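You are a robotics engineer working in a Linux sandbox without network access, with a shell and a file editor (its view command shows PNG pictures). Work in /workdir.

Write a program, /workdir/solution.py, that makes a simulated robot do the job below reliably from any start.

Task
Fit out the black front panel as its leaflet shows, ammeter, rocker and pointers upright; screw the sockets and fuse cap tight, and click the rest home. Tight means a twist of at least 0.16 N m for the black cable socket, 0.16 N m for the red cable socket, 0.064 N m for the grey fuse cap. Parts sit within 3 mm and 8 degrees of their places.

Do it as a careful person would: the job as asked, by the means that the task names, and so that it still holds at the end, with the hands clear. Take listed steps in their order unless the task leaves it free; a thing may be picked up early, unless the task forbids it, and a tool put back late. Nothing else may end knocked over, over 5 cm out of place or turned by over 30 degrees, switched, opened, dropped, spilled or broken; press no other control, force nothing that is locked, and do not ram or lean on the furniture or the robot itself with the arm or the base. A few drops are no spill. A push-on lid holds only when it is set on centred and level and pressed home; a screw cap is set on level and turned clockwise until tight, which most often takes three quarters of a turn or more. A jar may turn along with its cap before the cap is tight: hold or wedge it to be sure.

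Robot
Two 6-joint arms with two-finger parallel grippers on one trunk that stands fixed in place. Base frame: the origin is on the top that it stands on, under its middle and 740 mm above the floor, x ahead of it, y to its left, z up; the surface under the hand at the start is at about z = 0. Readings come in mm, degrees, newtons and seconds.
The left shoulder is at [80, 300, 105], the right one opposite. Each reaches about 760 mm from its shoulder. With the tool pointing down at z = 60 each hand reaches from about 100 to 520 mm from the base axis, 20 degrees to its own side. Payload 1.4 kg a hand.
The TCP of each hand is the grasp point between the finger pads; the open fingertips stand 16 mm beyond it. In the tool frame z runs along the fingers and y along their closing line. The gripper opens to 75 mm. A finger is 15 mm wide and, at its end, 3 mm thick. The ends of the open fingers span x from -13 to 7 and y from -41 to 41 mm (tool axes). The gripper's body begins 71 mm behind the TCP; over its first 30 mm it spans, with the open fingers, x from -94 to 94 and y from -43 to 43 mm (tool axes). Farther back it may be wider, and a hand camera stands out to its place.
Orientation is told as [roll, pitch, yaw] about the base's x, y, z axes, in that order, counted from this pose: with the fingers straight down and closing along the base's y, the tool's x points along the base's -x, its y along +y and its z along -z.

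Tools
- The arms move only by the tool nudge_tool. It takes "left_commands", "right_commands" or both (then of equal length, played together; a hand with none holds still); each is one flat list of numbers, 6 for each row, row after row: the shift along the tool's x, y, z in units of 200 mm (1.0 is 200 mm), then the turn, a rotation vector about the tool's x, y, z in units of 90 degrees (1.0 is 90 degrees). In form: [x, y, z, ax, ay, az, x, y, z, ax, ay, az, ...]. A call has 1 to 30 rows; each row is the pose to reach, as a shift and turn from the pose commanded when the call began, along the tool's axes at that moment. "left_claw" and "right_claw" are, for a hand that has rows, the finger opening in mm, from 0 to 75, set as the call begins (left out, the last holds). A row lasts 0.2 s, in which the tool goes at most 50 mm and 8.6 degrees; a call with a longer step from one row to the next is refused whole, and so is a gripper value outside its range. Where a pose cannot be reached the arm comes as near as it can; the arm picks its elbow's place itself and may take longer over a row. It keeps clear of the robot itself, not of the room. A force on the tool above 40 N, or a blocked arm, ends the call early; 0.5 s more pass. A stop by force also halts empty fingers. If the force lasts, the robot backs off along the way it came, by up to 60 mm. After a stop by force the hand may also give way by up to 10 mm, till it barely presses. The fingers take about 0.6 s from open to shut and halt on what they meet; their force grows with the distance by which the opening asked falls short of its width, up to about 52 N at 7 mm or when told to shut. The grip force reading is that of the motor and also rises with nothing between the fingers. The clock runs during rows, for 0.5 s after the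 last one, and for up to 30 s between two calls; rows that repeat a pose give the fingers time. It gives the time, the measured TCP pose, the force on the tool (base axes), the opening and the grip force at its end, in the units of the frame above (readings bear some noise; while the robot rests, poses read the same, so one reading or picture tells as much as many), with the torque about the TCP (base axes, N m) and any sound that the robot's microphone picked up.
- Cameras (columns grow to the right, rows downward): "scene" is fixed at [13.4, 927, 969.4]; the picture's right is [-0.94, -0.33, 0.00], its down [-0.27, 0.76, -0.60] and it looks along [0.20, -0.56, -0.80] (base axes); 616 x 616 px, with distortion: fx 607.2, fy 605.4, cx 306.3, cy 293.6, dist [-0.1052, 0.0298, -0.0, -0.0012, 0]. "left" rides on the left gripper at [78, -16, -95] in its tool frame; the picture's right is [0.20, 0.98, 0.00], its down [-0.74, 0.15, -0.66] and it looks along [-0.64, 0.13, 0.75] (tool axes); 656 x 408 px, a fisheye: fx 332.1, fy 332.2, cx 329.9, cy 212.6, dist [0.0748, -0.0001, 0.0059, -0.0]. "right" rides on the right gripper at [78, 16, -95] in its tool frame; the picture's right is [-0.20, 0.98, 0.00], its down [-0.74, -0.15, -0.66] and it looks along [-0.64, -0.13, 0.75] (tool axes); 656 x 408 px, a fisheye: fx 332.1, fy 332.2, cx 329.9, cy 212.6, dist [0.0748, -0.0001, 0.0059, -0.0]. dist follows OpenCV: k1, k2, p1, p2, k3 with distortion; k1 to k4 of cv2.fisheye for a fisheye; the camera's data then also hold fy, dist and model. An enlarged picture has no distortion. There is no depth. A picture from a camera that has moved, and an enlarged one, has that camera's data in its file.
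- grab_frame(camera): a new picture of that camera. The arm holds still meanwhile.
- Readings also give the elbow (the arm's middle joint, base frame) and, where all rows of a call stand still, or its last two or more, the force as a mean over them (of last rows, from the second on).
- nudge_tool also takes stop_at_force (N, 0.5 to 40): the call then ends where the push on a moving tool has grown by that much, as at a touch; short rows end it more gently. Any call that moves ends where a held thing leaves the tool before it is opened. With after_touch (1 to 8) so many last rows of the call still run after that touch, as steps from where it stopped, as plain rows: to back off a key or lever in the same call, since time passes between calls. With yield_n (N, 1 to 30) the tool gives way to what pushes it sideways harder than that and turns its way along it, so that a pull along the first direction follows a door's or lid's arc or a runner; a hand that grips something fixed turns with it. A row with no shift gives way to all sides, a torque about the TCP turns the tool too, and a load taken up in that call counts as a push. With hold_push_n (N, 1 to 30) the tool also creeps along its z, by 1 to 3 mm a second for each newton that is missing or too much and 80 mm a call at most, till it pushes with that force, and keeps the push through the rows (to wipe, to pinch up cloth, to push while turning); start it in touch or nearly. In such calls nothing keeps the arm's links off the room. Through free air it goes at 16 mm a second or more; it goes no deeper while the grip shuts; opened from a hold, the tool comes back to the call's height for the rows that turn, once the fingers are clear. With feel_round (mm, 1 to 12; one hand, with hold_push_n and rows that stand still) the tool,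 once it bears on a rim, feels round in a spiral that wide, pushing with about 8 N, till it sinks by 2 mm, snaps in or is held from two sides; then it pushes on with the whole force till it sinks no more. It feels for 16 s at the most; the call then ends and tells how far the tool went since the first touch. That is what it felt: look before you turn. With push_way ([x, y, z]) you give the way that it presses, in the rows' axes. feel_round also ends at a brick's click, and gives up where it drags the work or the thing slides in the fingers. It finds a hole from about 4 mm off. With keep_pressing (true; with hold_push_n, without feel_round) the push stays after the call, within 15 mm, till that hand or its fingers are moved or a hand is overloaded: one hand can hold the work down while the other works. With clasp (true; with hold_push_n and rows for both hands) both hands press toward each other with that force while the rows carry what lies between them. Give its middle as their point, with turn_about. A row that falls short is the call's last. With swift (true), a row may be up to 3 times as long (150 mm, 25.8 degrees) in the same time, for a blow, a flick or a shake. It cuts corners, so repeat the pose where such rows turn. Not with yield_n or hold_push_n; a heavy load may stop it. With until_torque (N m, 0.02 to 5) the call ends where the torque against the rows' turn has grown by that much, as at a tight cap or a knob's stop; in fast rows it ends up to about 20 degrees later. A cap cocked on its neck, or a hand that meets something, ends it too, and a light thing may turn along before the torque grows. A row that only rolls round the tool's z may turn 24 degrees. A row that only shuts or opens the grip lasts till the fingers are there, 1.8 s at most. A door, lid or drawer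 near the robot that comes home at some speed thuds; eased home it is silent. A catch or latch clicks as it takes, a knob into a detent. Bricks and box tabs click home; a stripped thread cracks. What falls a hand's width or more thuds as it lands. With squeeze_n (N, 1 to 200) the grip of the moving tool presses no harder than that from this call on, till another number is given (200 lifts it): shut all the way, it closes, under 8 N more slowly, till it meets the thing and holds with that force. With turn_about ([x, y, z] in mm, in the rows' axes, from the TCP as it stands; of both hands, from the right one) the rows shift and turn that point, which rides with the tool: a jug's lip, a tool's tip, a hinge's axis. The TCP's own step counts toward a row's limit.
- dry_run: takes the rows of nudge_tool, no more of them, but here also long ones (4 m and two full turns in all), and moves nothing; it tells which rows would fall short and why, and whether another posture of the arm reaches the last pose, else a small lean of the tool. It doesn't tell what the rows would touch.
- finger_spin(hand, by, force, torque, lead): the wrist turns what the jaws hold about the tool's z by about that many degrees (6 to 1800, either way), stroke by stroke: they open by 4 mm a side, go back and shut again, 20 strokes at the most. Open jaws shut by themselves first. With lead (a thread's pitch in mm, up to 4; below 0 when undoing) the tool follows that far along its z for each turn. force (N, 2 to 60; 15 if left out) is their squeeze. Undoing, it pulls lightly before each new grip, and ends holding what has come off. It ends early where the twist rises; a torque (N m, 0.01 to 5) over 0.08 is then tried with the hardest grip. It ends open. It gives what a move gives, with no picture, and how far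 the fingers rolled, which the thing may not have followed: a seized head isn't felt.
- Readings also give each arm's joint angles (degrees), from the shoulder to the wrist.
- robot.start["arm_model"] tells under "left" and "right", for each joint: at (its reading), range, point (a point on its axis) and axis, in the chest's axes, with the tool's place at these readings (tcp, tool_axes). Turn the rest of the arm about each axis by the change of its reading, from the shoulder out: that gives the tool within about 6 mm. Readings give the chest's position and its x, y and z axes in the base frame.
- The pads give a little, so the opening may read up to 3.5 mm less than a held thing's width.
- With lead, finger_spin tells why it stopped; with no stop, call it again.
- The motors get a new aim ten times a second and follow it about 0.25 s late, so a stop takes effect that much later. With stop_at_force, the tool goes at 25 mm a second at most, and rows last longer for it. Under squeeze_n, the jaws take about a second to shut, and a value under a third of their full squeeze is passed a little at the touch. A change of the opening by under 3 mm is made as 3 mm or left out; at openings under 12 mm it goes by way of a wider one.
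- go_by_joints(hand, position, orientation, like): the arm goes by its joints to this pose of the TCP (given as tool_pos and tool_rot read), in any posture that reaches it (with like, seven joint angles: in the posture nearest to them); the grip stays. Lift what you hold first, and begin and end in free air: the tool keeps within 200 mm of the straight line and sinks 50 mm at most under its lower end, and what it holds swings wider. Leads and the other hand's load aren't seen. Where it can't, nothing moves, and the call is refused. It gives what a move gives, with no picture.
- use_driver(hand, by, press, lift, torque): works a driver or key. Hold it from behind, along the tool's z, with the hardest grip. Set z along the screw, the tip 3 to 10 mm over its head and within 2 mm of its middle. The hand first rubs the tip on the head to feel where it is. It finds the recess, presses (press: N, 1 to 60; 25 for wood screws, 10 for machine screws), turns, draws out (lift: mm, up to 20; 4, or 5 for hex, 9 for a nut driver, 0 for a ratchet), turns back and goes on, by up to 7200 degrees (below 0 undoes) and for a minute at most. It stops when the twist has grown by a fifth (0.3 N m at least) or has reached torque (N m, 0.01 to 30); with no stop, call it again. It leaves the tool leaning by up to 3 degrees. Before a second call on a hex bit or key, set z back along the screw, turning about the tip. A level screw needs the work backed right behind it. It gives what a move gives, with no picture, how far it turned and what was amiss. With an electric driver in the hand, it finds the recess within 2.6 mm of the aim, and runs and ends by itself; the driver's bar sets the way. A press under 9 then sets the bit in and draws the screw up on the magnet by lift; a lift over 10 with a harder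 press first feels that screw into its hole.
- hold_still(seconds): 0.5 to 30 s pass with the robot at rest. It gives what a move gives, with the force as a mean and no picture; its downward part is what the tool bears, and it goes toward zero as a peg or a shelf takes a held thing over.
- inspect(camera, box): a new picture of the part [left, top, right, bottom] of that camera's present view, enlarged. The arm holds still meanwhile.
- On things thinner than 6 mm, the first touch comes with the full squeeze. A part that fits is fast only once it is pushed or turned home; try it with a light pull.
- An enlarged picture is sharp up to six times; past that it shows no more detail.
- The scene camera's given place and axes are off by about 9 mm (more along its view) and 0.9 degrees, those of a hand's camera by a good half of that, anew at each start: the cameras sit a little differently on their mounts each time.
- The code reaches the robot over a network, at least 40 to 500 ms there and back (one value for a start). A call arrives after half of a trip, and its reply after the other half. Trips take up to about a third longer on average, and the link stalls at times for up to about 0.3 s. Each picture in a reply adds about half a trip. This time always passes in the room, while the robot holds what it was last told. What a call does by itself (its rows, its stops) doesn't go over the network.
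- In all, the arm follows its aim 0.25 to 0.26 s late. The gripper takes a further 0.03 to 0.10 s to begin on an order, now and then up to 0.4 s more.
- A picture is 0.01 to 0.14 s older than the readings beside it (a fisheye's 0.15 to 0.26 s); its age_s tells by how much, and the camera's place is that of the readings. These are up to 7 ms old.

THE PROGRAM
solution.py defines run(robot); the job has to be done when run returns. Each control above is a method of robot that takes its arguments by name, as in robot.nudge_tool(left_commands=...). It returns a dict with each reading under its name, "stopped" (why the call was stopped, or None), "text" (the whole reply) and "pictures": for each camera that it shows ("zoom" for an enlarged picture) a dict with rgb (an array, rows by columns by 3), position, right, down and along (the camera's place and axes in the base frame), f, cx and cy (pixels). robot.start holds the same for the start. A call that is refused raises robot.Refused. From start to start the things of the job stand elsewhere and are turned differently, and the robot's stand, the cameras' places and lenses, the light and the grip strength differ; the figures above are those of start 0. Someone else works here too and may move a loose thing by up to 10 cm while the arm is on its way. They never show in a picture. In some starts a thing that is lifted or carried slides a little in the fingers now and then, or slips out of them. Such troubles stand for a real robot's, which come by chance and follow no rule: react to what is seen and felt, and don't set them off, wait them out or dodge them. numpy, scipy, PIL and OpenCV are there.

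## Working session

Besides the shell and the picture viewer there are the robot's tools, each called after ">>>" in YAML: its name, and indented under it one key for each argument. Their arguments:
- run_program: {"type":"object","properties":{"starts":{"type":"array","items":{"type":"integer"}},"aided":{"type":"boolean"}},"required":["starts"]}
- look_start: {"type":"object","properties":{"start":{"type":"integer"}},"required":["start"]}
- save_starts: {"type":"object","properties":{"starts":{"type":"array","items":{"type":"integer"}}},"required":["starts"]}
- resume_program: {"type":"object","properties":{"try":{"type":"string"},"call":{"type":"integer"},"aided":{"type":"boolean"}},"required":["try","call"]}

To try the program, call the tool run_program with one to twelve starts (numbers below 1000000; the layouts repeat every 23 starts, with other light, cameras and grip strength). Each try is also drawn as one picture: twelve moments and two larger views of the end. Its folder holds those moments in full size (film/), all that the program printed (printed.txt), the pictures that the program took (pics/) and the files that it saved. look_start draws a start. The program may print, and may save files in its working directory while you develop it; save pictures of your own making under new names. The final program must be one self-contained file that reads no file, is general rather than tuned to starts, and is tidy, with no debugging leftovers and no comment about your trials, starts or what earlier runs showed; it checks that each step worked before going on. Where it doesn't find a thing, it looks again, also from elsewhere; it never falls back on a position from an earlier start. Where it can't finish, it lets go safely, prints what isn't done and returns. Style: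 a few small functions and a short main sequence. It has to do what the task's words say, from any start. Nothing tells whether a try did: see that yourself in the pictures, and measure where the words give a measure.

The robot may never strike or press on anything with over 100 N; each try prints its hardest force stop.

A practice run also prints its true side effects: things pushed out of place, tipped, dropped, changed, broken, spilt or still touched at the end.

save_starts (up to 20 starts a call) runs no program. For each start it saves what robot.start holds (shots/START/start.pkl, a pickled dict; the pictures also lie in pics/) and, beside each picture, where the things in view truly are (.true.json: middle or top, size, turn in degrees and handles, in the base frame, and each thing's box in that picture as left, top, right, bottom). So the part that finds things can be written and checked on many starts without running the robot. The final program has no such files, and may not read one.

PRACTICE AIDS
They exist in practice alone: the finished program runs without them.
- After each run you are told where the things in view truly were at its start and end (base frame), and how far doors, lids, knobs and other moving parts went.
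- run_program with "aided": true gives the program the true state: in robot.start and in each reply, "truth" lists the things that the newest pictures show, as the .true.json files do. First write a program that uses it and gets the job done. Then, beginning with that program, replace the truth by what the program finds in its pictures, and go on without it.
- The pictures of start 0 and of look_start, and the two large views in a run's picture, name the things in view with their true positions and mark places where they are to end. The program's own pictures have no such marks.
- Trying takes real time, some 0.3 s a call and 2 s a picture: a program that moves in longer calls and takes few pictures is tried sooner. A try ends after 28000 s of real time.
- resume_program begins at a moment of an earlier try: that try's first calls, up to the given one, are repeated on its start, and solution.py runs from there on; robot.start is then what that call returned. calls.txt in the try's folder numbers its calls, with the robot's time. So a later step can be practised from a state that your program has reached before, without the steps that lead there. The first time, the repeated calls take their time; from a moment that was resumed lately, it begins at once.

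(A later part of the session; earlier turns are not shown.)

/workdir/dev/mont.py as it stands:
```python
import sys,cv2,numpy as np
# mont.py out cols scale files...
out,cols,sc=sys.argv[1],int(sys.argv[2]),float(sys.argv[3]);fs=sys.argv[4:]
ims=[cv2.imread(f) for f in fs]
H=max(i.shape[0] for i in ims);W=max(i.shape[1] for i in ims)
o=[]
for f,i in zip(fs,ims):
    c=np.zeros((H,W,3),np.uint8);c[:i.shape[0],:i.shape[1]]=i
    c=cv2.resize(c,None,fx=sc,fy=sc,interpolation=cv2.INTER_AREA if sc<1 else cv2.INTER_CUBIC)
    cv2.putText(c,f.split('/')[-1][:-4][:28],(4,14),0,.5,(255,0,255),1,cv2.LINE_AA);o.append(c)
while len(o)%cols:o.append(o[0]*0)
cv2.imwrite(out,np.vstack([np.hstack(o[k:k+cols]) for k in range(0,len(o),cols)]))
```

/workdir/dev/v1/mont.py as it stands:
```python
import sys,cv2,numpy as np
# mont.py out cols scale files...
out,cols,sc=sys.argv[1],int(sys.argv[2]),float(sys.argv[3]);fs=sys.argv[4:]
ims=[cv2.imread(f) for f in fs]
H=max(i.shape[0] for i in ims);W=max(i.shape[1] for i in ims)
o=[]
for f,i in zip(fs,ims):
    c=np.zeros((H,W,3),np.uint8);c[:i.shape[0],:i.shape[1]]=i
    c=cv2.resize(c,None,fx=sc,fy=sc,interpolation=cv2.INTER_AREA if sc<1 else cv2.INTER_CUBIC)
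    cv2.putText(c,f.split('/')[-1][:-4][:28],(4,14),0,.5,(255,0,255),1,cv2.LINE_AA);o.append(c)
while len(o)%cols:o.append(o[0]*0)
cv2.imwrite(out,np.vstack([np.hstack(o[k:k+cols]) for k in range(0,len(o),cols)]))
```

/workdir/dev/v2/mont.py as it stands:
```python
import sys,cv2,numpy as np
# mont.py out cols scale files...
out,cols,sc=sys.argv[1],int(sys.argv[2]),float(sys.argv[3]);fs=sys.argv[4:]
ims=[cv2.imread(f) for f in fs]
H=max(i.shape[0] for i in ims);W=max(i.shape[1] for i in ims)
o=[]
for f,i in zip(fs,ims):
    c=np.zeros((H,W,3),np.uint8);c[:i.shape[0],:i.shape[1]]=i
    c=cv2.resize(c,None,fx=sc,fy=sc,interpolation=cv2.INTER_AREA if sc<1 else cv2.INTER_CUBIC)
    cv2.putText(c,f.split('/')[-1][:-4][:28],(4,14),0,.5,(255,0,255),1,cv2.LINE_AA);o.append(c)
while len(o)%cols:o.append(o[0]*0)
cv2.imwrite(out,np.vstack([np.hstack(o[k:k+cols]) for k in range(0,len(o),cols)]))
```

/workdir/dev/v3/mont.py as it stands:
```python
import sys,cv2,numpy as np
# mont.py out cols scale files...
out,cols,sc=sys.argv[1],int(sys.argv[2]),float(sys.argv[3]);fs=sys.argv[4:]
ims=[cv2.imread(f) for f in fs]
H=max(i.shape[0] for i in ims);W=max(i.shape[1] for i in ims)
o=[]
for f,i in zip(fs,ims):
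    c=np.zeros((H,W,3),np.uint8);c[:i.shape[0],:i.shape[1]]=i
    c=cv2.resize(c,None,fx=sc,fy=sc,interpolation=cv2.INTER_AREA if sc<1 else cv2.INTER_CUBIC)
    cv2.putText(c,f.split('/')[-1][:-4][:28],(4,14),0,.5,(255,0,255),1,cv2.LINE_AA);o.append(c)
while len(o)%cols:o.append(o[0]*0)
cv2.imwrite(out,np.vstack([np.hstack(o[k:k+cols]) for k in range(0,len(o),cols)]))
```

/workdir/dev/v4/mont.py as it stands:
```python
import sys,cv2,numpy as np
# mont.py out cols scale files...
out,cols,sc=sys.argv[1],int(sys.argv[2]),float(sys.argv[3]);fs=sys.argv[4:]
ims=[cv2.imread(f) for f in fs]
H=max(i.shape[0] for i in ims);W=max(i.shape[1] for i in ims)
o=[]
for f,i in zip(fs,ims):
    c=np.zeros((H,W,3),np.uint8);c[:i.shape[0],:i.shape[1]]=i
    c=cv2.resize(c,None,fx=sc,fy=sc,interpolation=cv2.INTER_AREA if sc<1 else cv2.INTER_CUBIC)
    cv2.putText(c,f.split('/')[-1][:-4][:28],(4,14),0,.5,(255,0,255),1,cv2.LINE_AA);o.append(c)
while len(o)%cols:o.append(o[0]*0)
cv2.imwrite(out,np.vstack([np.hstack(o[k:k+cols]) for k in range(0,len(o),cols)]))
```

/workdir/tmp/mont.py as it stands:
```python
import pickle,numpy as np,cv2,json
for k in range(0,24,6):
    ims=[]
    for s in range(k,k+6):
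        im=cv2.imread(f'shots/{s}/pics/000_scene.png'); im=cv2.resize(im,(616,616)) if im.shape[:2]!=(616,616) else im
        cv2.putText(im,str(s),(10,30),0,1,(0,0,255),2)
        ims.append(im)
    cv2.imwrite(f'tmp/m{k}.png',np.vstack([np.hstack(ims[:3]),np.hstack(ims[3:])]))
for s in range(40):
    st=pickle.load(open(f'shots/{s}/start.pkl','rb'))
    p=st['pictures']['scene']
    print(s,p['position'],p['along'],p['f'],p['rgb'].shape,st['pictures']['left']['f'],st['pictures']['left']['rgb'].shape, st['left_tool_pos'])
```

>>> run_program:
  starts: [289,290,291,292,293,294,295,296,297,298,299,300]

```text
start 289: the program ran to its end; ended at 1146 s after 640 calls; force stops 0; side effects: none; picture: runs/040_start289/film.png
truly, at the start (base frame, mm): panel fuse middle [398.0, 124.0, 19.0], turned -167.0 degrees; ammeter middle [356.0, 640.0, 18.0], turned 57.0 degrees; mains rocker middle [454.0, 259.0, 12.0], turned 143.0 degrees; green lamp lens middle [205.0, 334.0, 8.0], turned 94.0 degrees; yellow lamp lens middle [220.0, 466.0, 8.0], turned 55.0 degrees; black cable socket middle [259.0, 580.0, 17.0], turned -178.0 degrees; red cable socket middle [168.0, 222.0, 17.0], turned 102.0 degrees; grey fuse cap middle [387.0, 551.0, 10.0], turned -118.0 degrees; red pointer knob middle [332.0, 534.0, 11.0], turned 75.0 degrees; blue pointer knob middle [262.0, 193.0, 11.0], turned -135.0 degrees; red scrap tray middle [350.0, -390.0, 15.0], turned -90.0 degrees; red guard knob middle [270.0, -285.0, 9.0], turned 180.0 degrees; clear roller guard middle [265.0, -165.0, 6.0], turned -90.0 degrees; drive leaflet middle [629.0, -175.0, 133.0], turned -90.0 degrees; yellow roller knob middle [390.0, -5.0, 9.0], turned 180.0 degrees; worn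 drive roller middle [460.0, -5.0, 6.0], turned -90.0 degrees
truly, at the end (base frame, mm): ammeter middle [443.0, 445.0, 46.0], turned -90.0 degrees; mains rocker middle [377.0, 338.0, 49.0], turned -91.0 degrees; green lamp lens middle [447.0, 378.0, 53.0], turned -54.0 degrees; yellow lamp lens middle [447.0, 336.0, 53.0], turned -24.0 degrees; black cable socket middle [300.0, 460.0, 51.0], turned -164.0 degrees; red cable socket middle [300.0, 340.0, 51.0], turned -141.0 degrees; grey fuse cap middle [300.0, 400.0, 68.0], turned -110.0 degrees; red pointer knob middle [373.0, 454.0, 63.0], turned -90.0 degrees; blue pointer knob middle [373.0, 396.0, 63.0], turned -88.0 degrees; red scrap tray middle [350.0, -390.0, 15.0], turned -90.0 degrees; red guard knob middle [270.0, -285.0, 9.0], turned 180.0 degrees; clear roller guard middle [265.0, -165.0, 6.0], turned -90.0 degrees; drive leaflet middle [629.0, -175.0, 133.0], turned -90.0 degrees; yellow roller knob middle [390.0, -5.0, 9.0], turned 180.0 degrees; panel leaflet middle [606.0, 420.0, 133.0], turned -88.0 degrees; worn drive roller middle [460.0, -5.0, 6.0], turned -90.0 degrees
Setback with the red knob: it did not go in
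The panel is fitted out.

start 290: the program ran to its end; ended at 1222 s after 625 calls; force stops 0; side effects: none; picture: runs/040_start290/film.png
truly, at the start (base frame, mm): panel fuse middle [500.0, 111.0, 19.0], turned -81.0 degrees; ammeter middle [391.0, 567.0, 18.0], turned -123.0 degrees; mains rocker middle [423.0, 145.0, 12.0], turned 165.0 degrees; green lamp lens middle [252.0, 268.0, 8.0], turned 20.0 degrees; yellow lamp lens middle [472.0, 531.0, 8.0], turned -43.0 degrees; black cable socket middle [466.0, 671.0, 17.0], turned -76.0 degrees; red cable socket middle [217.0, 122.0, 17.0], turned -160.0 degrees; grey fuse cap middle [199.0, 428.0, 10.0], turned -160.0 degrees; red pointer knob middle [196.0, 487.0, 11.0], turned -41.0 degrees; blue pointer knob middle [324.0, 127.0, 11.0], turned -27.0 degrees; red scrap tray middle [350.0, -390.0, 15.0], turned -90.0 degrees; red guard knob middle [270.0, -285.0, 9.0], turned 180.0 degrees; clear roller guard middle [265.0, -165.0, 6.0], turned -90.0 degrees; drive leaflet middle [629.0, -175.0, 133.0], turned -90.0 degrees; yellow roller knob middle [390.0, -5.0, 9.0], turned 180.0 degrees; worn drive roller middle [460.0, -5.0, 6.0], turned -90.0 degrees
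truly, at the end (base frame, mm): ammeter middle [443.0, 445.0, 46.0], turned -90.0 degrees; mains rocker middle [377.0, 338.0, 49.0], turned -90.0 degrees; green lamp lens middle [447.0, 378.0, 53.0], turned -42.0 degrees; yellow lamp lens middle [447.0, 336.0, 53.0], turned 162.0 degrees; black cable socket middle [300.0, 460.0, 51.0], turned -9.0 degrees; red cable socket middle [300.0, 340.0, 51.0], turned -152.0 degrees; grey fuse cap middle [300.0, 400.0, 68.0], turned 165.0 degrees; red pointer knob middle [373.0, 454.0, 63.0], turned -90.0 degrees; blue pointer knob middle [373.0, 396.0, 63.0], turned -89.0 degrees; red scrap tray middle [350.0, -390.0, 15.0], turned -90.0 degrees; red guard knob middle [270.0, -285.0, 9.0], turned 180.0 degrees; clear roller guard middle [265.0, -165.0, 6.0], turned -90.0 degrees; drive leaflet middle [629.0, -175.0, 133.0], turned -90.0 degrees; yellow roller knob middle [390.0, -5.0, 9.0], turned 180.0 degrees; worn drive roller middle [460.0, -5.0, 6.0], turned -90.0 degrees; new drive roller middle [300.0, -5.0, 6.0], turned -65.0 degrees
The panel is fitted out.

start 291: the program ran to its end; ended at 1151 s after 703 calls; force stops 0; side effects: none; picture: runs/040_start291/film.png
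truly, at the start (base frame, mm): panel fuse middle [410.0, 123.0, 19.0], turned 26.0 degrees; ammeter middle [335.0, 408.0, 18.0], turned -72.0 degrees; mains rocker middle [310.0, -105.0, 12.0], turned -169.0 degrees; green lamp lens middle [381.0, 10.0, 8.0], turned -136.0 degrees; yellow lamp lens middle [194.0, 78.0, 8.0], turned -17.0 degrees; black cable socket middle [269.0, 493.0, 17.0], turned 139.0 degrees; red cable socket middle [447.0, 14.0, 17.0], turned -54.0 degrees; grey fuse cap middle [216.0, 548.0, 10.0], turned -100.0 degrees; red pointer knob middle [224.0, 430.0, 11.0], turned 14.0 degrees; blue pointer knob middle [271.0, -39.0, 11.0], turned -102.0 degrees; panel leaflet middle [558.0, 298.0, 133.0], turned -89.0 degrees; drive leaflet middle [579.0, -325.0, 133.0], turned -90.0 degrees; worn drive roller middle [410.0, -155.0, 6.0], turned -90.0 degrees; yellow roller knob middle [340.0, -155.0, 9.0], turned 180.0 degrees; clear roller guard middle [215.0, -315.0, 6.0], turned -90.0 degrees; new drive roller middle [250.0, -155.0, 6.0], turned -65.0 degrees
truly, at the end (base frame, mm): ammeter middle [393.0, 295.0, 46.0], turned -90.0 degrees; mains rocker middle [327.0, 188.0, 49.0], turned -89.0 degrees; green lamp lens middle [397.0, 228.0, 53.0], turned 113.0 degrees; yellow lamp lens middle [397.0, 186.0, 53.0], turned 166.0 degrees; black cable socket middle [250.0, 310.0, 51.0], turned 152.0 degrees; red cable socket middle [250.0, 190.0, 51.0], turned 155.0 degrees; grey fuse cap middle [250.0, 250.0, 68.0], turned 123.0 degrees; red pointer knob middle [323.0, 304.0, 63.0], turned -89.0 degrees; blue pointer knob middle [323.0, 246.0, 63.0], turned -91.0 degrees; drive leaflet middle [579.0, -325.0, 133.0], turned -90.0 degrees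; worn drive roller middle [410.0, -155.0, 6.0], turned -90.0 degrees; yellow roller knob middle [340.0, -155.0, 9.0], turned 180.0 degrees; clear roller guard middle [215.0, -315.0, 6.0], turned -90.0 degrees; new drive roller middle [250.0, -155.0, 6.0], turned -65.0 degrees; red guard knob middle [220.0, -435.0, 9.0], turned 180.0 degrees; panel leaflet middle [558.0, 298.0, 133.0], turned -89.0 degrees
Setback with the rocker: it is not fast
Setback with the rocker: it is not fast
The panel is fitted out.

start 292: the program ran to its end; ended at 1132 s after 636 calls; force stops 0; side effects: none; picture: runs/040_start292/film.png
truly, at the start (base frame, mm): panel fuse middle [279.0, 148.0, 19.0], turned -39.0 degrees; ammeter middle [361.0, 625.0, 18.0], turned -19.0 degrees; mains rocker middle [368.0, 228.0, 17.0], turned -139.0 degrees; green lamp lens middle [173.0, 227.0, 8.0], turned 108.0 degrees; yellow lamp lens middle [159.0, 412.0, 8.0], turned 29.0 degrees; black cable socket middle [377.0, 707.0, 17.0], turned 147.0 degrees; red cable socket middle [429.0, 262.0, 17.0], turned 164.0 degrees; grey fuse cap middle [433.0, 590.0, 10.0], turned -149.0 degrees; red pointer knob middle [139.0, 620.0, 11.0], turned 153.0 degrees; blue pointer knob middle [202.0, 281.0, 11.0], turned 158.0 degrees; red scrap tray middle [300.0, -340.0, 15.0], turned -90.0 degrees; red guard knob middle [220.0, -235.0, 9.0], turned 180.0 degrees; drive leaflet middle [579.0, -125.0, 133.0], turned -90.0 degrees; clear roller guard middle [215.0, -115.0, 6.0], turned -90.0 degrees; worn drive roller middle [410.0, 45.0, 6.0], turned -90.0 degrees; yellow roller knob middle [340.0, 45.0, 9.0], turned 180.0 degrees
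truly, at the end (base frame, mm): ammeter middle [393.0, 495.0, 46.0], turned -90.0 degrees; mains rocker middle [327.0, 388.0, 49.0], turned -90.0 degrees; green lamp lens middle [397.0, 428.0, 53.0], turned -14.0 degrees; yellow lamp lens middle [397.0, 386.0, 53.0], turned -43.0 degrees; black cable socket middle [250.0, 510.0, 51.0], turned -62.0 degrees; red cable socket middle [250.0, 390.0, 51.0], turned 105.0 degrees; grey fuse cap middle [250.0, 450.0, 68.0], turned -110.0 degrees; red pointer knob middle [323.0, 504.0, 63.0], turned -88.0 degrees; blue pointer knob middle [323.0, 446.0, 63.0], turned -91.0 degrees; red scrap tray middle [300.0, -340.0, 15.0], turned -90.0 degrees; red guard knob middle [220.0, -235.0, 9.0], turned 180.0 degrees; drive leaflet middle [579.0, -125.0, 133.0], turned -90.0 degrees; clear roller guard middle [215.0, -115.0, 6.0], turned -90.0 degrees; yellow roller knob middle [340.0, 45.0, 9.0], turned 180.0 degrees; new drive roller middle [250.0, 45.0, 6.0], turned -65.0 degrees; panel leaflet middle [579.0, 465.0, 133.0], turned -90.0 degrees
The panel is fitted out.

start 293: the program ran to its end; ended at 1278 s after 601 calls; force stops 0; side effects: none; picture: runs/040_start293/film.png
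truly, at the start (base frame, mm): panel fuse middle [209.0, 167.0, 19.0], turned -109.0 degrees; ammeter middle [462.0, 567.0, 18.0], turned 151.0 degrees; mains rocker middle [444.0, 270.0, 17.0], turned -91.0 degrees; green lamp lens middle [522.0, 114.0, 8.0], turned -80.0 degrees; yellow lamp lens middle [345.0, 123.0, 8.0], turned 175.0 degrees; black cable socket middle [209.0, 527.0, 17.0], turned 141.0 degrees; red cable socket middle [215.0, 418.0, 17.0], turned 10.0 degrees; grey fuse cap middle [329.0, 544.0, 10.0], turned -43.0 degrees; red pointer knob middle [367.0, 672.0, 11.0], turned 98.0 degrees; blue pointer knob middle [128.0, 380.0, 11.0], turned -142.0 degrees; red scrap tray middle [350.0, -390.0, 15.0], turned -90.0 degrees; red guard knob middle [270.0, -285.0, 9.0], turned 180.0 degrees; clear roller guard middle [265.0, -165.0, 6.0], turned -90.0 degrees; drive leaflet middle [629.0, -175.0, 133.0], turned -90.0 degrees; yellow roller knob middle [390.0, -5.0, 9.0], turned 180.0 degrees; worn drive roller middle [460.0, -5.0, 6.0], turned -90.0 degrees
truly, at the end (base frame, mm): ammeter middle [443.0, 445.0, 46.0], turned -90.0 degrees; mains rocker middle [377.0, 338.0, 49.0], turned -90.0 degrees; green lamp lens middle [447.0, 378.0, 53.0], turned 105.0 degrees; yellow lamp lens middle [447.0, 336.0, 53.0], turned 69.0 degrees; black cable socket middle [300.0, 460.0, 51.0], turned -127.0 degrees; red cable socket middle [300.0, 340.0, 51.0], turned -121.0 degrees; grey fuse cap middle [300.0, 400.0, 68.0], turned -10.0 degrees; red pointer knob middle [373.0, 454.0, 63.0], turned -90.0 degrees; blue pointer knob middle [373.0, 396.0, 63.0], turned -90.0 degrees; red scrap tray middle [350.0, -390.0, 15.0], turned -90.0 degrees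; red guard knob middle [270.0, -285.0, 9.0], turned 180.0 degrees; clear roller guard middle [265.0, -165.0, 6.0], turned -90.0 degrees; drive leaflet middle [629.0, -175.0, 133.0], turned -90.0 degrees; yellow roller knob middle [390.0, -5.0, 9.0], turned 180.0 degrees; worn drive roller middle [460.0, -5.0, 6.0], turned -90.0 degrees; new drive roller middle [300.0, -5.0, 6.0], turned -65.0 degrees
Setback with the blue knob: it did not go in
The panel is fitted out.

start 294: the program ran to its end; ended at 1319 s after 629 calls; force stops 0; side effects: none; picture: runs/040_start294/film.png
truly, at the start (base frame, mm): panel fuse middle [478.0, 228.0, 19.0], turned 161.0 degrees; ammeter middle [375.0, 547.0, 18.0], turned -112.0 degrees; mains rocker middle [508.0, 27.0, 12.0], turned 138.0 degrees; green lamp lens middle [502.0, 147.0, 8.0], turned 60.0 degrees; yellow lamp lens middle [493.0, 97.0, 8.0], turned -71.0 degrees; black cable socket middle [203.0, 412.0, 17.0], turned -144.0 degrees; red cable socket middle [262.0, 213.0, 17.0], turned 156.0 degrees; grey fuse cap middle [120.0, 423.0, 10.0], turned -92.0 degrees; red pointer knob middle [458.0, 577.0, 11.0], turned 23.0 degrees; blue pointer knob middle [185.0, 299.0, 11.0], turned 64.0 degrees; red guard knob middle [270.0, -335.0, 9.0], turned 180.0 degrees; red scrap tray middle [350.0, -440.0, 15.0], turned -90.0 degrees; clear roller guard middle [265.0, -215.0, 6.0], turned -90.0 degrees; drive leaflet middle [629.0, -225.0, 133.0], turned -90.0 degrees; yellow roller knob middle [390.0, -55.0, 9.0], turned 180.0 degrees; worn drive roller middle [460.0, -55.0, 6.0], turned -90.0 degrees
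truly, at the end (base frame, mm): ammeter middle [443.0, 395.0, 46.0], turned -90.0 degrees; mains rocker middle [377.0, 288.0, 49.0], turned -90.0 degrees; green lamp lens middle [447.0, 328.0, 53.0], turned 62.0 degrees; yellow lamp lens middle [447.0, 286.0, 53.0], turned 111.0 degrees; black cable socket middle [300.0, 410.0, 51.0], turned -116.0 degrees; red cable socket middle [300.0, 290.0, 51.0], turned -135.0 degrees; grey fuse cap middle [300.0, 350.0, 68.0], turned 60.0 degrees; red pointer knob middle [373.0, 404.0, 63.0], turned -90.0 degrees; blue pointer knob middle [373.0, 346.0, 63.0], turned -90.0 degrees; red guard knob middle [270.0, -335.0, 9.0], turned 180.0 degrees; red scrap tray middle [350.0, -440.0, 15.0], turned -90.0 degrees; clear roller guard middle [265.0, -215.0, 6.0], turned -90.0 degrees; drive leaflet middle [629.0, -225.0, 133.0], turned -90.0 degrees; yellow roller knob middle [390.0, -55.0, 9.0], turned 180.0 degrees; worn drive roller middle [460.0, -55.0, 6.0], turned -90.0 degrees; new drive roller middle [300.0, -55.0, 6.0], turned -65.0 degrees
The panel is fitted out.

start 295: the program ran to its end; ended at 1193 s after 632 calls; force stops 0; side effects: none; picture: runs/040_start295/film.png
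truly, at the start (base frame, mm): panel fuse middle [478.0, 211.0, 19.0], turned -51.0 degrees; ammeter middle [383.0, 631.0, 18.0], turned -96.0 degrees; mains rocker middle [373.0, 142.0, 12.0], turned 64.0 degrees; green lamp lens middle [444.0, 155.0, 8.0], turned 115.0 degrees; yellow lamp lens middle [485.0, 566.0, 8.0], turned 70.0 degrees; black cable socket middle [150.0, 333.0, 17.0], turned -102.0 degrees; red cable socket middle [174.0, 435.0, 17.0], turned 42.0 degrees; grey fuse cap middle [218.0, 576.0, 10.0], turned -144.0 degrees; red pointer knob middle [277.0, 656.0, 11.0], turned -79.0 degrees; blue pointer knob middle [187.0, 273.0, 11.0], turned 89.0 degrees; red scrap tray middle [350.0, -390.0, 15.0], turned -90.0 degrees; red guard knob middle [270.0, -285.0, 9.0], turned 180.0 degrees; clear roller guard middle [265.0, -165.0, 6.0], turned -90.0 degrees; drive leaflet middle [629.0, -175.0, 133.0], turned -90.0 degrees; yellow roller knob middle [390.0, -5.0, 9.0], turned 180.0 degrees; worn drive roller middle [460.0, -5.0, 6.0], turned -90.0 degrees
truly, at the end (base frame, mm): ammeter middle [443.0, 445.0, 46.0], turned -90.0 degrees; mains rocker middle [377.0, 338.0, 49.0], turned -90.0 degrees; green lamp lens middle [447.0, 378.0, 53.0], turned -22.0 degrees; yellow lamp lens middle [447.0, 336.0, 53.0], turned 140.0 degrees; black cable socket middle [300.0, 460.0, 51.0], turned 172.0 degrees; red cable socket middle [300.0, 340.0, 51.0], turned -45.0 degrees; grey fuse cap middle [300.0, 400.0, 68.0], turned 75.0 degrees; red pointer knob middle [373.0, 454.0, 63.0], turned -90.0 degrees; blue pointer knob middle [373.0, 396.0, 63.0], turned -89.0 degrees; red scrap tray middle [350.0, -390.0, 15.0], turned -90.0 degrees; red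 guard knob middle [270.0, -285.0, 9.0], turned 180.0 degrees; clear roller guard middle [265.0, -165.0, 6.0], turned -90.0 degrees; drive leaflet middle [629.0, -175.0, 133.0], turned -90.0 degrees; yellow roller knob middle [390.0, -5.0, 9.0], turned 180.0 degrees; worn drive roller middle [460.0, -5.0, 6.0], turned -90.0 degrees; new drive roller middle [300.0, -5.0, 6.0], turned -65.0 degrees
The panel is fitted out.

start 296: the program ran to its end; ended at 1267 s after 622 calls; force stops 0; side effects: none; picture: runs/040_start296/film.png
truly, at the start (base frame, mm): panel fuse middle [233.0, 577.0, 19.0], turned 125.0 degrees; ammeter middle [449.0, 603.0, 18.0], turned -72.0 degrees; mains rocker middle [523.0, 108.0, 12.0], turned -154.0 degrees; green lamp lens middle [322.0, 126.0, 8.0], turned 134.0 degrees; yellow lamp lens middle [348.0, 266.0, 8.0], turned 23.0 degrees; black cable socket middle [262.0, 220.0, 17.0], turned 168.0 degrees; grey fuse cap middle [325.0, 658.0, 10.0], turned -174.0 degrees; red pointer knob middle [295.0, 607.0, 11.0], turned 171.0 degrees; blue pointer knob middle [172.0, 433.0, 11.0], turned -173.0 degrees; red scrap tray middle [350.0, -390.0, 15.0], turned -90.0 degrees; red guard knob middle [270.0, -285.0, 9.0], turned 180.0 degrees; clear roller guard middle [265.0, -165.0, 6.0], turned -90.0 degrees; panel leaflet middle [609.0, 374.0, 133.0], turned -91.0 degrees; drive leaflet middle [629.0, -175.0, 133.0], turned -90.0 degrees; yellow roller knob middle [390.0, -5.0, 9.0], turned 180.0 degrees; worn drive roller middle [460.0, -5.0, 6.0], turned -90.0 degrees
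truly, at the end (base frame, mm): ammeter middle [443.0, 445.0, 46.0], turned -91.0 degrees; mains rocker middle [377.0, 338.0, 49.0], turned -90.0 degrees; green lamp lens middle [447.0, 378.0, 53.0], turned -51.0 degrees; yellow lamp lens middle [447.0, 336.0, 53.0], turned -56.0 degrees; black cable socket middle [300.0, 460.0, 51.0], turned -161.0 degrees; red cable socket middle [300.0, 340.0, 51.0], turned -124.0 degrees; grey fuse cap middle [300.0, 400.0, 68.0], turned 128.0 degrees; red pointer knob middle [373.0, 454.0, 63.0], turned -91.0 degrees; blue pointer knob middle [373.0, 396.0, 63.0], turned -89.0 degrees; red scrap tray middle [350.0, -390.0, 15.0], turned -90.0 degrees; red guard knob middle [270.0, -285.0, 9.0], turned 180.0 degrees; clear roller guard middle [265.0, -165.0, 6.0], turned -90.0 degrees; drive leaflet middle [629.0, -175.0, 133.0], turned -90.0 degrees; yellow roller knob middle [390.0, -5.0, 9.0], turned 180.0 degrees; panel leaflet middle [609.0, 374.0, 133.0], turned -91.0 degrees; worn drive roller middle [460.0, -5.0, 6.0], turned -90.0 degrees
Setback with the green lens: it is not where it was
The panel is fitted out.

start 297: the program ran to its end; ended at 1271 s after 688 calls; force stops 0; side effects: none; picture: runs/040_start297/film.png
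truly, at the start (base frame, mm): panel fuse middle [174.0, 149.0, 19.0], turned -2.0 degrees; ammeter middle [424.0, 453.0, 18.0], turned -31.0 degrees; mains rocker middle [437.0, 56.0, 12.0], turned -4.0 degrees; green lamp lens middle [178.0, 215.0, 8.0], turned 145.0 degrees; yellow lamp lens middle [427.0, 105.0, 8.0], turned -109.0 degrees; black cable socket middle [379.0, 528.0, 17.0], turned 165.0 degrees; red cable socket middle [52.0, 141.0, 17.0], turned 10.0 degrees; grey fuse cap middle [246.0, 433.0, 10.0], turned 105.0 degrees; red pointer knob middle [332.0, 414.0, 11.0], turned -43.0 degrees; blue pointer knob middle [115.0, 6.0, 11.0], turned -154.0 degrees; drive leaflet middle [579.0, -325.0, 133.0], turned -90.0 degrees; worn drive roller middle [410.0, -155.0, 6.0], turned -90.0 degrees; yellow roller knob middle [340.0, -155.0, 9.0], turned 180.0 degrees; clear roller guard middle [215.0, -315.0, 6.0], turned -90.0 degrees; new drive roller middle [250.0, -155.0, 6.0], turned -65.0 degrees; red guard knob middle [220.0, -435.0, 9.0], turned 180.0 degrees
truly, at the end (base frame, mm): ammeter middle [393.0, 295.0, 46.0], turned -91.0 degrees; mains rocker middle [327.0, 188.0, 49.0], turned -90.0 degrees; green lamp lens middle [397.0, 228.0, 53.0], turned -133.0 degrees; yellow lamp lens middle [397.0, 186.0, 53.0], turned -87.0 degrees; black cable socket middle [250.0, 310.0, 51.0], turned 30.0 degrees; red cable socket middle [250.0, 190.0, 51.0], turned -33.0 degrees; grey fuse cap middle [250.0, 250.0, 68.0], turned -137.0 degrees; red pointer knob middle [323.0, 304.0, 63.0], turned -90.0 degrees; blue pointer knob middle [323.0, 246.0, 63.0], turned -89.0 degrees; drive leaflet middle [579.0, -325.0, 133.0], turned -90.0 degrees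; worn drive roller middle [410.0, -155.0, 6.0], turned -90.0 degrees; yellow roller knob middle [340.0, -155.0, 9.0], turned 180.0 degrees; clear roller guard middle [215.0, -315.0, 6.0], turned -90.0 degrees; new drive roller middle [250.0, -155.0, 6.0], turned -65.0 degrees; red guard knob middle [220.0, -435.0, 9.0], turned 180.0 degrees; panel leaflet middle [579.0, 265.0, 133.0], turned -90.0 degrees
Setback with the black socket: it is not where it was
The panel is fitted out.

start 298: the program ran to its end; ended at 1157 s after 644 calls; force stops 0; side effects: none; picture: runs/040_start298/film.png
truly, at the start (base frame, mm): panel fuse middle [480.0, 323.0, 19.0], turned 17.0 degrees; ammeter middle [441.0, 604.0, 18.0], turned -152.0 degrees; mains rocker middle [526.0, 123.0, 12.0], turned -13.0 degrees; green lamp lens middle [397.0, 186.0, 8.0], turned 65.0 degrees; yellow lamp lens middle [228.0, 467.0, 8.0], turned 126.0 degrees; black cable socket middle [364.0, 662.0, 17.0], turned 73.0 degrees; red cable socket middle [432.0, 311.0, 17.0], turned 23.0 degrees; grey fuse cap middle [389.0, 718.0, 10.0], turned -154.0 degrees; red pointer knob middle [167.0, 549.0, 11.0], turned 5.0 degrees; blue pointer knob middle [162.0, 408.0, 11.0], turned -5.0 degrees; red scrap tray middle [350.0, -340.0, 15.0], turned -90.0 degrees; red guard knob middle [270.0, -235.0, 9.0], turned 180.0 degrees; clear roller guard middle [265.0, -115.0, 6.0], turned -90.0 degrees; drive leaflet middle [629.0, -125.0, 133.0], turned -90.0 degrees; yellow roller knob middle [390.0, 45.0, 9.0], turned 180.0 degrees; worn drive roller middle [460.0, 45.0, 6.0], turned -90.0 degrees
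truly, at the end (base frame, mm): ammeter middle [443.0, 495.0, 46.0], turned -90.0 degrees; mains rocker middle [377.0, 388.0, 49.0], turned -90.0 degrees; green lamp lens middle [447.0, 428.0, 53.0], turned 140.0 degrees; yellow lamp lens middle [447.0, 386.0, 53.0], turned 40.0 degrees; black cable socket middle [300.0, 510.0, 51.0], turned 58.0 degrees; red cable socket middle [300.0, 390.0, 51.0], turned -139.0 degrees; grey fuse cap middle [300.0, 450.0, 68.0], turned 116.0 degrees; red pointer knob middle [373.0, 504.0, 63.0], turned -89.0 degrees; blue pointer knob middle [373.0, 446.0, 63.0], turned -91.0 degrees; red scrap tray middle [350.0, -340.0, 15.0], turned -90.0 degrees; red guard knob middle [270.0, -235.0, 9.0], turned 180.0 degrees; clear roller guard middle [265.0, -115.0, 6.0], turned -90.0 degrees; drive leaflet middle [629.0, -125.0, 133.0], turned -90.0 degrees; new drive roller middle [300.0, 45.0, 6.0], turned -65.0 degrees; yellow roller knob middle [390.0, 45.0, 9.0], turned 180.0 degrees; worn drive roller middle [460.0, 45.0, 6.0], turned -90.0 degrees
Setback with the yellow lens: it did not go in
Setback with the fuse cap: the hand is held up
The panel is fitted out.

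start 299: the program ran to its end; ended at 1059 s after 564 calls; force stops 0; side effects: none; picture: runs/040_start299/film.png
truly, at the start (base frame, mm): panel fuse middle [250.0, 160.0, 19.0], turned 104.0 degrees; ammeter middle [388.0, 633.0, 18.0], turned -103.0 degrees; mains rocker middle [363.0, 223.0, 17.0], turned -92.0 degrees; green lamp lens middle [132.0, 339.0, 8.0], turned 52.0 degrees; yellow lamp lens middle [454.0, 132.0, 8.0], turned 40.0 degrees; black cable socket middle [409.0, 738.0, 17.0], turned -79.0 degrees; red cable socket middle [100.0, 463.0, 17.0], turned 90.0 degrees; grey fuse cap middle [166.0, 605.0, 10.0], turned -132.0 degrees; red pointer knob middle [278.0, 700.0, 11.0], turned -130.0 degrees; blue pointer knob middle [426.0, 283.0, 11.0], turned -34.0 degrees; red scrap tray middle [300.0, -340.0, 15.0], turned -90.0 degrees; red guard knob middle [220.0, -235.0, 9.0], turned 180.0 degrees; panel leaflet middle [568.0, 458.0, 133.0], turned -93.0 degrees; drive leaflet middle [579.0, -125.0, 133.0], turned -90.0 degrees; worn drive roller middle [410.0, 45.0, 6.0], turned -90.0 degrees; yellow roller knob middle [340.0, 45.0, 9.0], turned 180.0 degrees
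truly, at the end (base frame, mm): ammeter middle [393.0, 495.0, 46.0], turned -90.0 degrees; mains rocker middle [327.0, 388.0, 49.0], turned -90.0 degrees; green lamp lens middle [397.0, 428.0, 53.0], turned 110.0 degrees; yellow lamp lens middle [397.0, 386.0, 53.0], turned 135.0 degrees; black cable socket middle [250.0, 510.0, 51.0], turned 119.0 degrees; red cable socket middle [250.0, 390.0, 51.0], turned -1.0 degrees; grey fuse cap middle [250.0, 450.0, 68.0], turned -81.0 degrees; red pointer knob middle [323.0, 504.0, 63.0], turned -91.0 degrees; blue pointer knob middle [323.0, 446.0, 63.0], turned -91.0 degrees; red scrap tray middle [300.0, -340.0, 15.0], turned -90.0 degrees; red guard knob middle [220.0, -235.0, 9.0], turned 180.0 degrees; drive leaflet middle [579.0, -125.0, 133.0], turned -90.0 degrees; clear roller guard middle [215.0, -115.0, 6.0], turned -90.0 degrees; yellow roller knob middle [340.0, 45.0, 9.0], turned 180.0 degrees; new drive roller middle [250.0, 45.0, 6.0], turned -65.0 degrees; panel leaflet middle [568.0, 458.0, 133.0], turned -93.0 degrees
The panel is fitted out.

start 300: the program ran to its end; ended at 1433 s after 887 calls; force stops 0; side effects: none; picture: runs/040_start300/film.png
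truly, at the start (base frame, mm): panel fuse middle [132.0, 107.0, 19.0], turned -100.0 degrees; ammeter middle [375.0, 546.0, 18.0], turned 172.0 degrees; mains rocker middle [397.0, 155.0, 12.0], turned 123.0 degrees; green lamp lens middle [128.0, 370.0, 8.0], turned 124.0 degrees; yellow lamp lens middle [240.0, 89.0, 8.0], turned -149.0 degrees; black cable socket middle [129.0, 505.0, 17.0], turned 13.0 degrees; grey fuse cap middle [102.0, 656.0, 10.0], turned 63.0 degrees; red pointer knob middle [346.0, 629.0, 11.0], turned -118.0 degrees; blue pointer knob middle [156.0, 150.0, 11.0], turned -80.0 degrees; red scrap tray middle [250.0, -390.0, 15.0], turned -90.0 degrees; red guard knob middle [170.0, -285.0, 9.0], turned 180.0 degrees; clear roller guard middle [165.0, -165.0, 6.0], turned -90.0 degrees; panel leaflet middle [525.0, 500.0, 133.0], turned -90.0 degrees; drive leaflet middle [529.0, -175.0, 133.0], turned -90.0 degrees; yellow roller knob middle [290.0, -5.0, 9.0], turned 180.0 degrees; worn drive roller middle [360.0, -5.0, 6.0], turned -90.0 degrees
truly, at the end (base frame, mm): ammeter middle [343.0, 445.0, 46.0], turned -90.0 degrees; mains rocker middle [277.0, 338.0, 49.0], turned -92.0 degrees; green lamp lens middle [347.0, 378.0, 53.0], turned 51.0 degrees; yellow lamp lens middle [347.0, 336.0, 53.0], turned 97.0 degrees; black cable socket middle [200.0, 460.0, 51.0], turned -23.0 degrees; red cable socket middle [200.0, 340.0, 51.0], turned -83.0 degrees; grey fuse cap middle [200.0, 400.0, 68.0], turned -35.0 degrees; red pointer knob middle [273.0, 454.0, 63.0], turned -91.0 degrees; blue pointer knob middle [273.0, 396.0, 63.0], turned -89.0 degrees; red scrap tray middle [250.0, -390.0, 15.0], turned -90.0 degrees; red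 guard knob middle [170.0, -285.0, 9.0], turned 180.0 degrees; clear roller guard middle [165.0, -165.0, 6.0], turned -90.0 degrees; drive leaflet middle [529.0, -175.0, 133.0], turned -90.0 degrees; panel leaflet middle [525.0, 500.0, 133.0], turned -90.0 degrees; yellow roller knob middle [290.0, -5.0, 9.0], turned 180.0 degrees; worn drive roller middle [360.0, -5.0, 6.0], turned -90.0 degrees
Setback with the ammeter: stopped in row 4 (left hand): the held thing left the tool; the commanded pose is now the measured one
Setback with the rocker: it is not fast
Setback with the green lens: stopped in row 10 (left hand): the held thing left the tool; the commanded pose is now the measured one
The panel is fitted out.
```

```bash
cd /workdir; for s in 291 300; do ls runs/040_start$s/pics | grep png | sed -n '20,48p' | tr '\n' ' '; echo; done; ls runs/040_start300/film
```

```text
043_left.png 046_zoom.png 048_zoom.png 054_zoom.png 057_zoom.png 058_left.png 087_zoom.png 089_zoom.png 096_zoom.png 111_zoom.png 113_zoom.png 119_zoom.png 131_zoom.png 133_zoom.png 140_zoom.png 142_zoom.png 143_left.png 165_zoom.png 179_zoom.png 191_zoom.png 195_zoom.png 204_zoom.png 215_zoom.png 219_zoom.png 220_left.png 244_zoom.png 249_zoom.png 255_zoom.png 266_zoom.png 
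045_left.png 048_zoom.png 051_zoom.png 058_zoom.png 070_zoom.png 074_zoom.png 086_zoom.png 090_zoom.png 098_zoom.png 100_zoom.png 101_left.png 127_zoom.png 129_zoom.png 135_zoom.png 146_zoom.png 149_zoom.png 156_zoom.png 165_zoom.png 167_zoom.png 173_zoom.png 175_zoom.png 176_left.png 201_zoom.png 219_zoom.png 256_zoom.png 262_zoom.png 272_zoom.png 274_left.png 276_left.png 
00_0s.png
01_42s.png
02_117s.png
03_167s.png
04_238s.png
05_335s.png
06_517s.png
07_718s.png
08_889s.png
09_1038s.png
10_1278s.png
11_1433s.png
```

```bash
cd /workdir/runs && python3 ../dev/mont.py ../tmp/m1.png 4 0.5 040_start291/pics/{142,165,179,191}_zoom.png 040_start300/pics/{175,201,219}_zoom.png 040_start300/film/11_1433s.png; awk '$1>=125 && $1<=170 {printf "%s:%s:%s ", $1,$2,substr($4,1,4)} END{print ""}' 040_start291/calls.txt
```

```text
125:277.7:nudg 126:280.3:nudg 127:281.3:nudg 128:283.0:nudg 129:286.4:nudg 130:288.4:nudg 131:290.3:nudg 132:292.1:nudg 133:294.6:nudg 134:296.0:nudg 135:297.6:nudg 136:297.7:insp 137:299.0:nudg 138:300.5:nudg 139:303.7:nudg 140:304.7:nudg 141:306.3:nudg 142:309.8:nudg 143:311.8:nudg 144:313.6:nudg 145:315.5:nudg 146:317.9:nudg 147:319.4:nudg 148:322.2:nudg 149:322.3:insp 150:323.6:nudg 151:325.1:nudg 152:328.3:nudg 153:329.4:nudg 154:331.0:nudg 155:334.4:nudg 156:336.5:nudg 157:338.5:nudg 158:339.9:nudg 159:345.6:nudg 160:345.7:insp 161:353.1:nudg 162:354.9:nudg 163:355.0:insp 164:356.4:nudg 165:357.4:nudg 166:358.5:nudg 167:360.1:nudg 168:361.2:nudg 169:362.7:nudg 170:364.3:hold 
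```

View /workdir/tmp/m1.png

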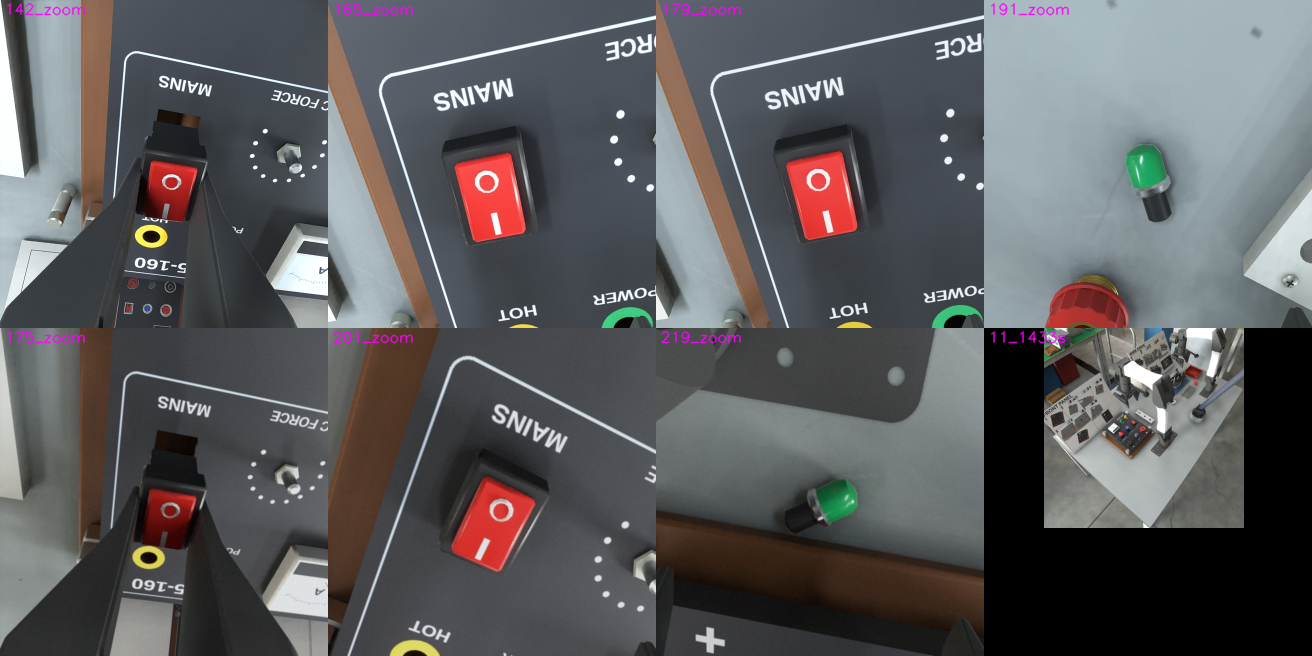

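```bash
cd /workdir && python3 - <<'E'
import glob,re,collections
C=collections.defaultdict(collections.Counter)
for f in sorted(glob.glob('runs/03[1-7]_*/log.txt')):
    part=None;seq=[]
    for l in open(f):
        if '=====' in l: part=l.split('=====')[1].strip();seq=[]
        if '] pressed' in l or '] touch' in l: seq.append(re.sub(r'\s+',' ',l[8:].strip()))
        if '] DONE' in l and seq:
            n=sum('touch' in s for s in seq); fo=seq[-1].split()[1]
            C[part][(n,fo)]+=1
            if part=='rocker' and (n>1 or fo in('33','38')): print(f[5:17],' | '.join(re.sub(r'(\d\.\d)\d',r'\1',s) for s in seq))
for p in C: print(p,sorted(C[p].items()))
E
sed -n '/^def pushing/,/^def /p' dev/kin.py
```

```text
031_start231 touch [-0.5 0.0 0.9 0.0 -0.2 0.2 ] | pressed 20 [-1.0 -0.3 2.8 0.0 -0.3 0. ] | pressed 27 [-1.0 -0. 3.6 -0.0 -0.3 0. ] | pressed 33 [ 0.8 0.0 7.0 -0.0 0.2 -0. ] | pressed 38 [ 0.8 -0.2 7.5 -0.0 0.2 -0. ] | touch [-0.7 0.2 0.8 -0.2 -0.2 0.2] | pressed 20 [-1.6 -0.8 2.9 0.1 -0.4 0.5] | pressed 27 [-1.4 -0.7 3.3 0.2 -0.4 0.4] | pressed 33 [-0.0 -1.9 7.0 0.6 0.2 0.4] | pressed 38 [ 1.4 -2.5 7.9 0.6 0.3 0.4]
031_start243 touch [ 0.0 0.1 -0.5 0.1 0.1 0.0] | pressed 20 [-1.0 -0.5 2.6 0.4 -0.2 -0.0] | pressed 27 [-1.2 -0.4 4.1 0.7 -0.0 -0.0] | pressed 33 [-0.8 -1.6 8.0 1.2 0.1 -0.0] | pressed 38 [ 0.4 -2.8 10.1 1.5 0.4 -0.0]
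031_start245 touch [ 0.8 -0.0 -0.1 0.1 -0.1 0.2] | pressed 20 [-0.1 -0.0 2.8 -0.0 -0.2 0.1] | pressed 27 [-0.0 -0.3 3.9 -0.1 -0.2 0.1] | pressed 33 [ 2.4 -0.4 7.5 -0.0 0.6 0.1]
031_start246 touch [-0.5 0.7 -0.2 -0.2 -0.3 -0.0] | pressed 20 [-2.3 -0.2 1.8 0.1 -0.5 -0.0] | pressed 27 [-2.1 -1.0 3.3 0.4 -0.3 0.0] | pressed 33 [-0.6 -1.7 6.7 0.7 -0.0 -0.0] | pressed 38 [ 0.4 -2. 7.6 0.8 -0.0 -0.1]
031_start250 touch [-0.5 0.5 -0.3 -0.3 -0.0 0.0] | pressed 20 [-2.0 0.7 2. 0.1 -0.3 -0.0] | pressed 27 [-2.2 -0.6 4.5 0.5 -0.3 -0.0] | pressed 33 [-1.9 -2.0 8.0 1.4 -0.3 -0.1]
034_start231 touch [-2.0 0.1 1.0 -0.1 -0.3 -0.3 ] | pressed 20 [-2.1 0.2 2.9 0.2 -0.4 -0.4 ] | pressed 27 [-2.4 -0.0 3.7 0.2 -0.3 -0.3 ] | pressed 33 [-0.6 -0.8 6.2 0.2 0.2 -0.2 ] | pressed 38 [-0.1 -0.1 7.6 0.2 0.0 -0.3 ] | touch [-0.2 -0.1 1.2 -0.3 -0.1 0.0] | pressed 20 [-0.8 -0.6 3.2 -0.0 -0.5 0.2] | pressed 27 [-0.8 -1.0 3.7 -0.0 -0.5 0.2] | pressed 33 [ 0.3 -2.5 7.3 0.2 -0.0 0.2] | pressed 38 [ 1.4 -2.8 8.2 0.5 0.3 0.2]
034_start245 touch [-2.0 -0.4 -0.5 0.0 -0.0 0.0] | pressed 20 [-2.7 -0.1 2.0 -0.0 -0.0 0.0] | pressed 27 [-2.5 -0.4 2.9 -0.1 -0.1 0.1] | pressed 33 [-1.3 -0.6 5.6 -0.0 0.3 0.0] | pressed 38 [-1.0 -0.2 8.1 -0.0 0.7 0.1] | touch [-1.6 1.4 -0.2 -0.4 -0.5 0.0] | pressed 20 [-2.5 0.4 2.8 -0.2 -0.7 0.3 ] | pressed 27 [-1.2 0.5 4.1 -0.0 -0.5 0.1]
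034_start251 touch [-1.1 0.5 -1.8 -0.0 -0.6 -0.2] | pressed 20 [-1.6 0.8 0.5 0.0 -0.5 -0.3] | pressed 27 [-2.0 0.5 1.4 0.0 -0.5 -0.2] | pressed 33 [-0.3 0.7 3.9 0.0 -0.1 -0.2] | pressed 38 [-0.1 0.7 6.1 0.0 0.3 -0.2] | touch [-0.5 -1.4 -1.3 0.2 -0.3 0.0] | pressed 20 [-1.6 0.2 0.9 -0.2 -0.4 -0.2] | pressed 27 [-1.6 0.5 1.8 -0.3 -0.3 -0.2] | pressed 33 [-0.1 1.7 6. -0.8 0.0 -0.2] | pressed 38 [-0.1 1.9 6.4 -1.0 -0.0 -0.2] | touch [-0.1 0.2 -1.0 -0.2 -0.1 0.0] | pressed 20 [-1.0 -0.8 1.1 -0.0 -0.2 0.0] | pressed 27 [-0.7 -1.4 2.6 0.0 -0.1 -0.0]
034_start254 touch [-0.1 -0.1 1.0 0.1 -0.2 -0.3] | pressed 20 [-0.8 -0.9 3.0 0.0 0.0 -0.1] | pressed 27 [-0.9 -0.7 3.5 0.0 0.0 -0.1] | pressed 33 [ 0.7 -0.7 6.2 0.0 0.5 -0.1] | pressed 38 [ 1.2 -0.7 7.5 0.0 0.5 -0.1] | touch [-2.1 0.2 0.9 -0.1 -0.3 0.2] | pressed 20 [-2.4 -0.4 2.9 0.1 -0.5 0.0] | pressed 27 [-2.3 -0.3 3.7 0.1 -0.6 0.2] | pressed 33 [-1. -1.7 6.9 0.6 0.0 0.1] | pressed 38 [ 0. -2.1 7.9 0.9 0.1 0.0]
034_start255 touch [-0.6 0.2 -0.6 -0.4 -0.1 0.3 ] | pressed 20 [-1.5 0.2 2.1 0.1 0.0 0.4] | pressed 27 [-1.4 0.3 3.1 0.2 0.0 0.4] | pressed 33 [-0.0 -0.9 7.6 0.8 0.7 0.5] | pressed 38 [ 0.6 -1.5 9.0 1.0 0.8 0.4]
034_start259 touch [-0.6 0.7 -1.6 -0.4 -0.4 0.1] | pressed 20 [-1.2 0.4 0.8 0.2 -0.2 0.0] | pressed 27 [-1.5 0.2 1.9 0.3 -0.3 0.0] | pressed 33 [-0.7 -1.8 6.5 0.9 0.2 0.2 ] | pressed 38 [ 0.0 -2.4 8.0 1.1 0.4 0.2]
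035_start253 touch [-0.9 0.1 0.0 -0.2 -0.3 -0.0] | pressed 20 [-2.8 -0.9 2.1 0.4 -0.5 0.3 ] | pressed 27 [-2.5 -0.9 3.0 0.5 -0.5 0.3 ] | pressed 33 [-1.2 -1.9 6.9 1.1 0.0 0.2] | pressed 38 [-0.3 -2.0 7.9 1.3 0.4 0.1]
035_start254 touch [ 0.0 1.4 1.8 -0.0 -0.1 -0.2 ] | pressed 20 [-0.6 1.3 3.6 -0.0 -0.3 -0.1 ] | pressed 27 [-0.8 0.8 4.8 -0.0 -0.1 -0.1 ] | pressed 33 [ 1.1 0.7 7.6 0.0 0.4 -0.0] | pressed 38 [ 2.2 1.0 8.5 0.0 0.7 -0.0]
035_start258 touch [ 1.0 -0.0 0.7 -0.4 0.0 -0.1] | pressed 20 [-0.7 -0.6 1.7 0. -0.4 -0.2] | pressed 27 [-0.0 -2.3 4.2 0.6 -0.5 -0.3] | pressed 33 [-0.4 -3.3 7.4 1.4 -0.5 -0.2]
035_start261 touch [-0.0 -2.6 -0.0 0.2 0.0 0.0] | pressed 20 [-0.9 -2. 2.3 -0.1 -0.4 0.0] | pressed 27 [-1.5 -0.6 4.7 -0.5 -0.6 -0.0] | pressed 33 [-1.1 1. 8.6 -1.3 -0.6 0.0]
035_start277 touch [ 1.1 0.9 1.8 -0.0 0.0 -0.0] | pressed 20 [ 0.4 -0.0 4.0 -0.1 -0.1 0.0] | pressed 27 [ 0.6 0.3 4.8 -0.1 -0.0 -0.1] | pressed 33 [ 2.2 0.7 7.6 -0.1 0.4 -0.1] | pressed 38 [ 3.4 1.0 8.8 -0.1 0.7 -0.1]
037_start282 touch [-0.3 1.4 -1.1 -0.4 -0.4 0.0] | pressed 20 [-1.6 0.3 1.6 0.2 -0.4 -0.0] | pressed 27 [-2.0 -0.0 2.9 0.4 -0.3 0.0] | pressed 33 [-0.4 -0.9 5.7 0.8 -0.1 0.1 ] | pressed 38 [ 0.2 -2.0 8.8 1.2 0.2 0.1]
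ammeter [((1, '20'), 16), ((1, '27'), 26)]
rocker [((1, '27'), 25), ((1, '33'), 4), ((1, '38'), 8), ((2, '27'), 1), ((2, '38'), 3), ((3, '27'), 1)]
green lens [((1, '20'), 42)]
yellow lens [((1, '20'), 42)]
fuse [((1, '38'), 40)]
red knob [((1, '20'), 41), ((1, '27'), 1)]
blue knob [((1, '20'), 42)]
def pushing(T, point, force):
    """The aim that makes the soft arm, held at pose T, push on a point with a force."""
    q = joints_for(T)
    torques = [frame[:3, :3] @ axis @ np.cross(point - frame[:3, 3], force) / 1000
               for frame, (_, axis, _) in zip(links(q), JOINTS)]
    return tool_at(q + np.degrees(torques / STIFFNESS))


def downward(position, yaw, tilt=0.0):
```

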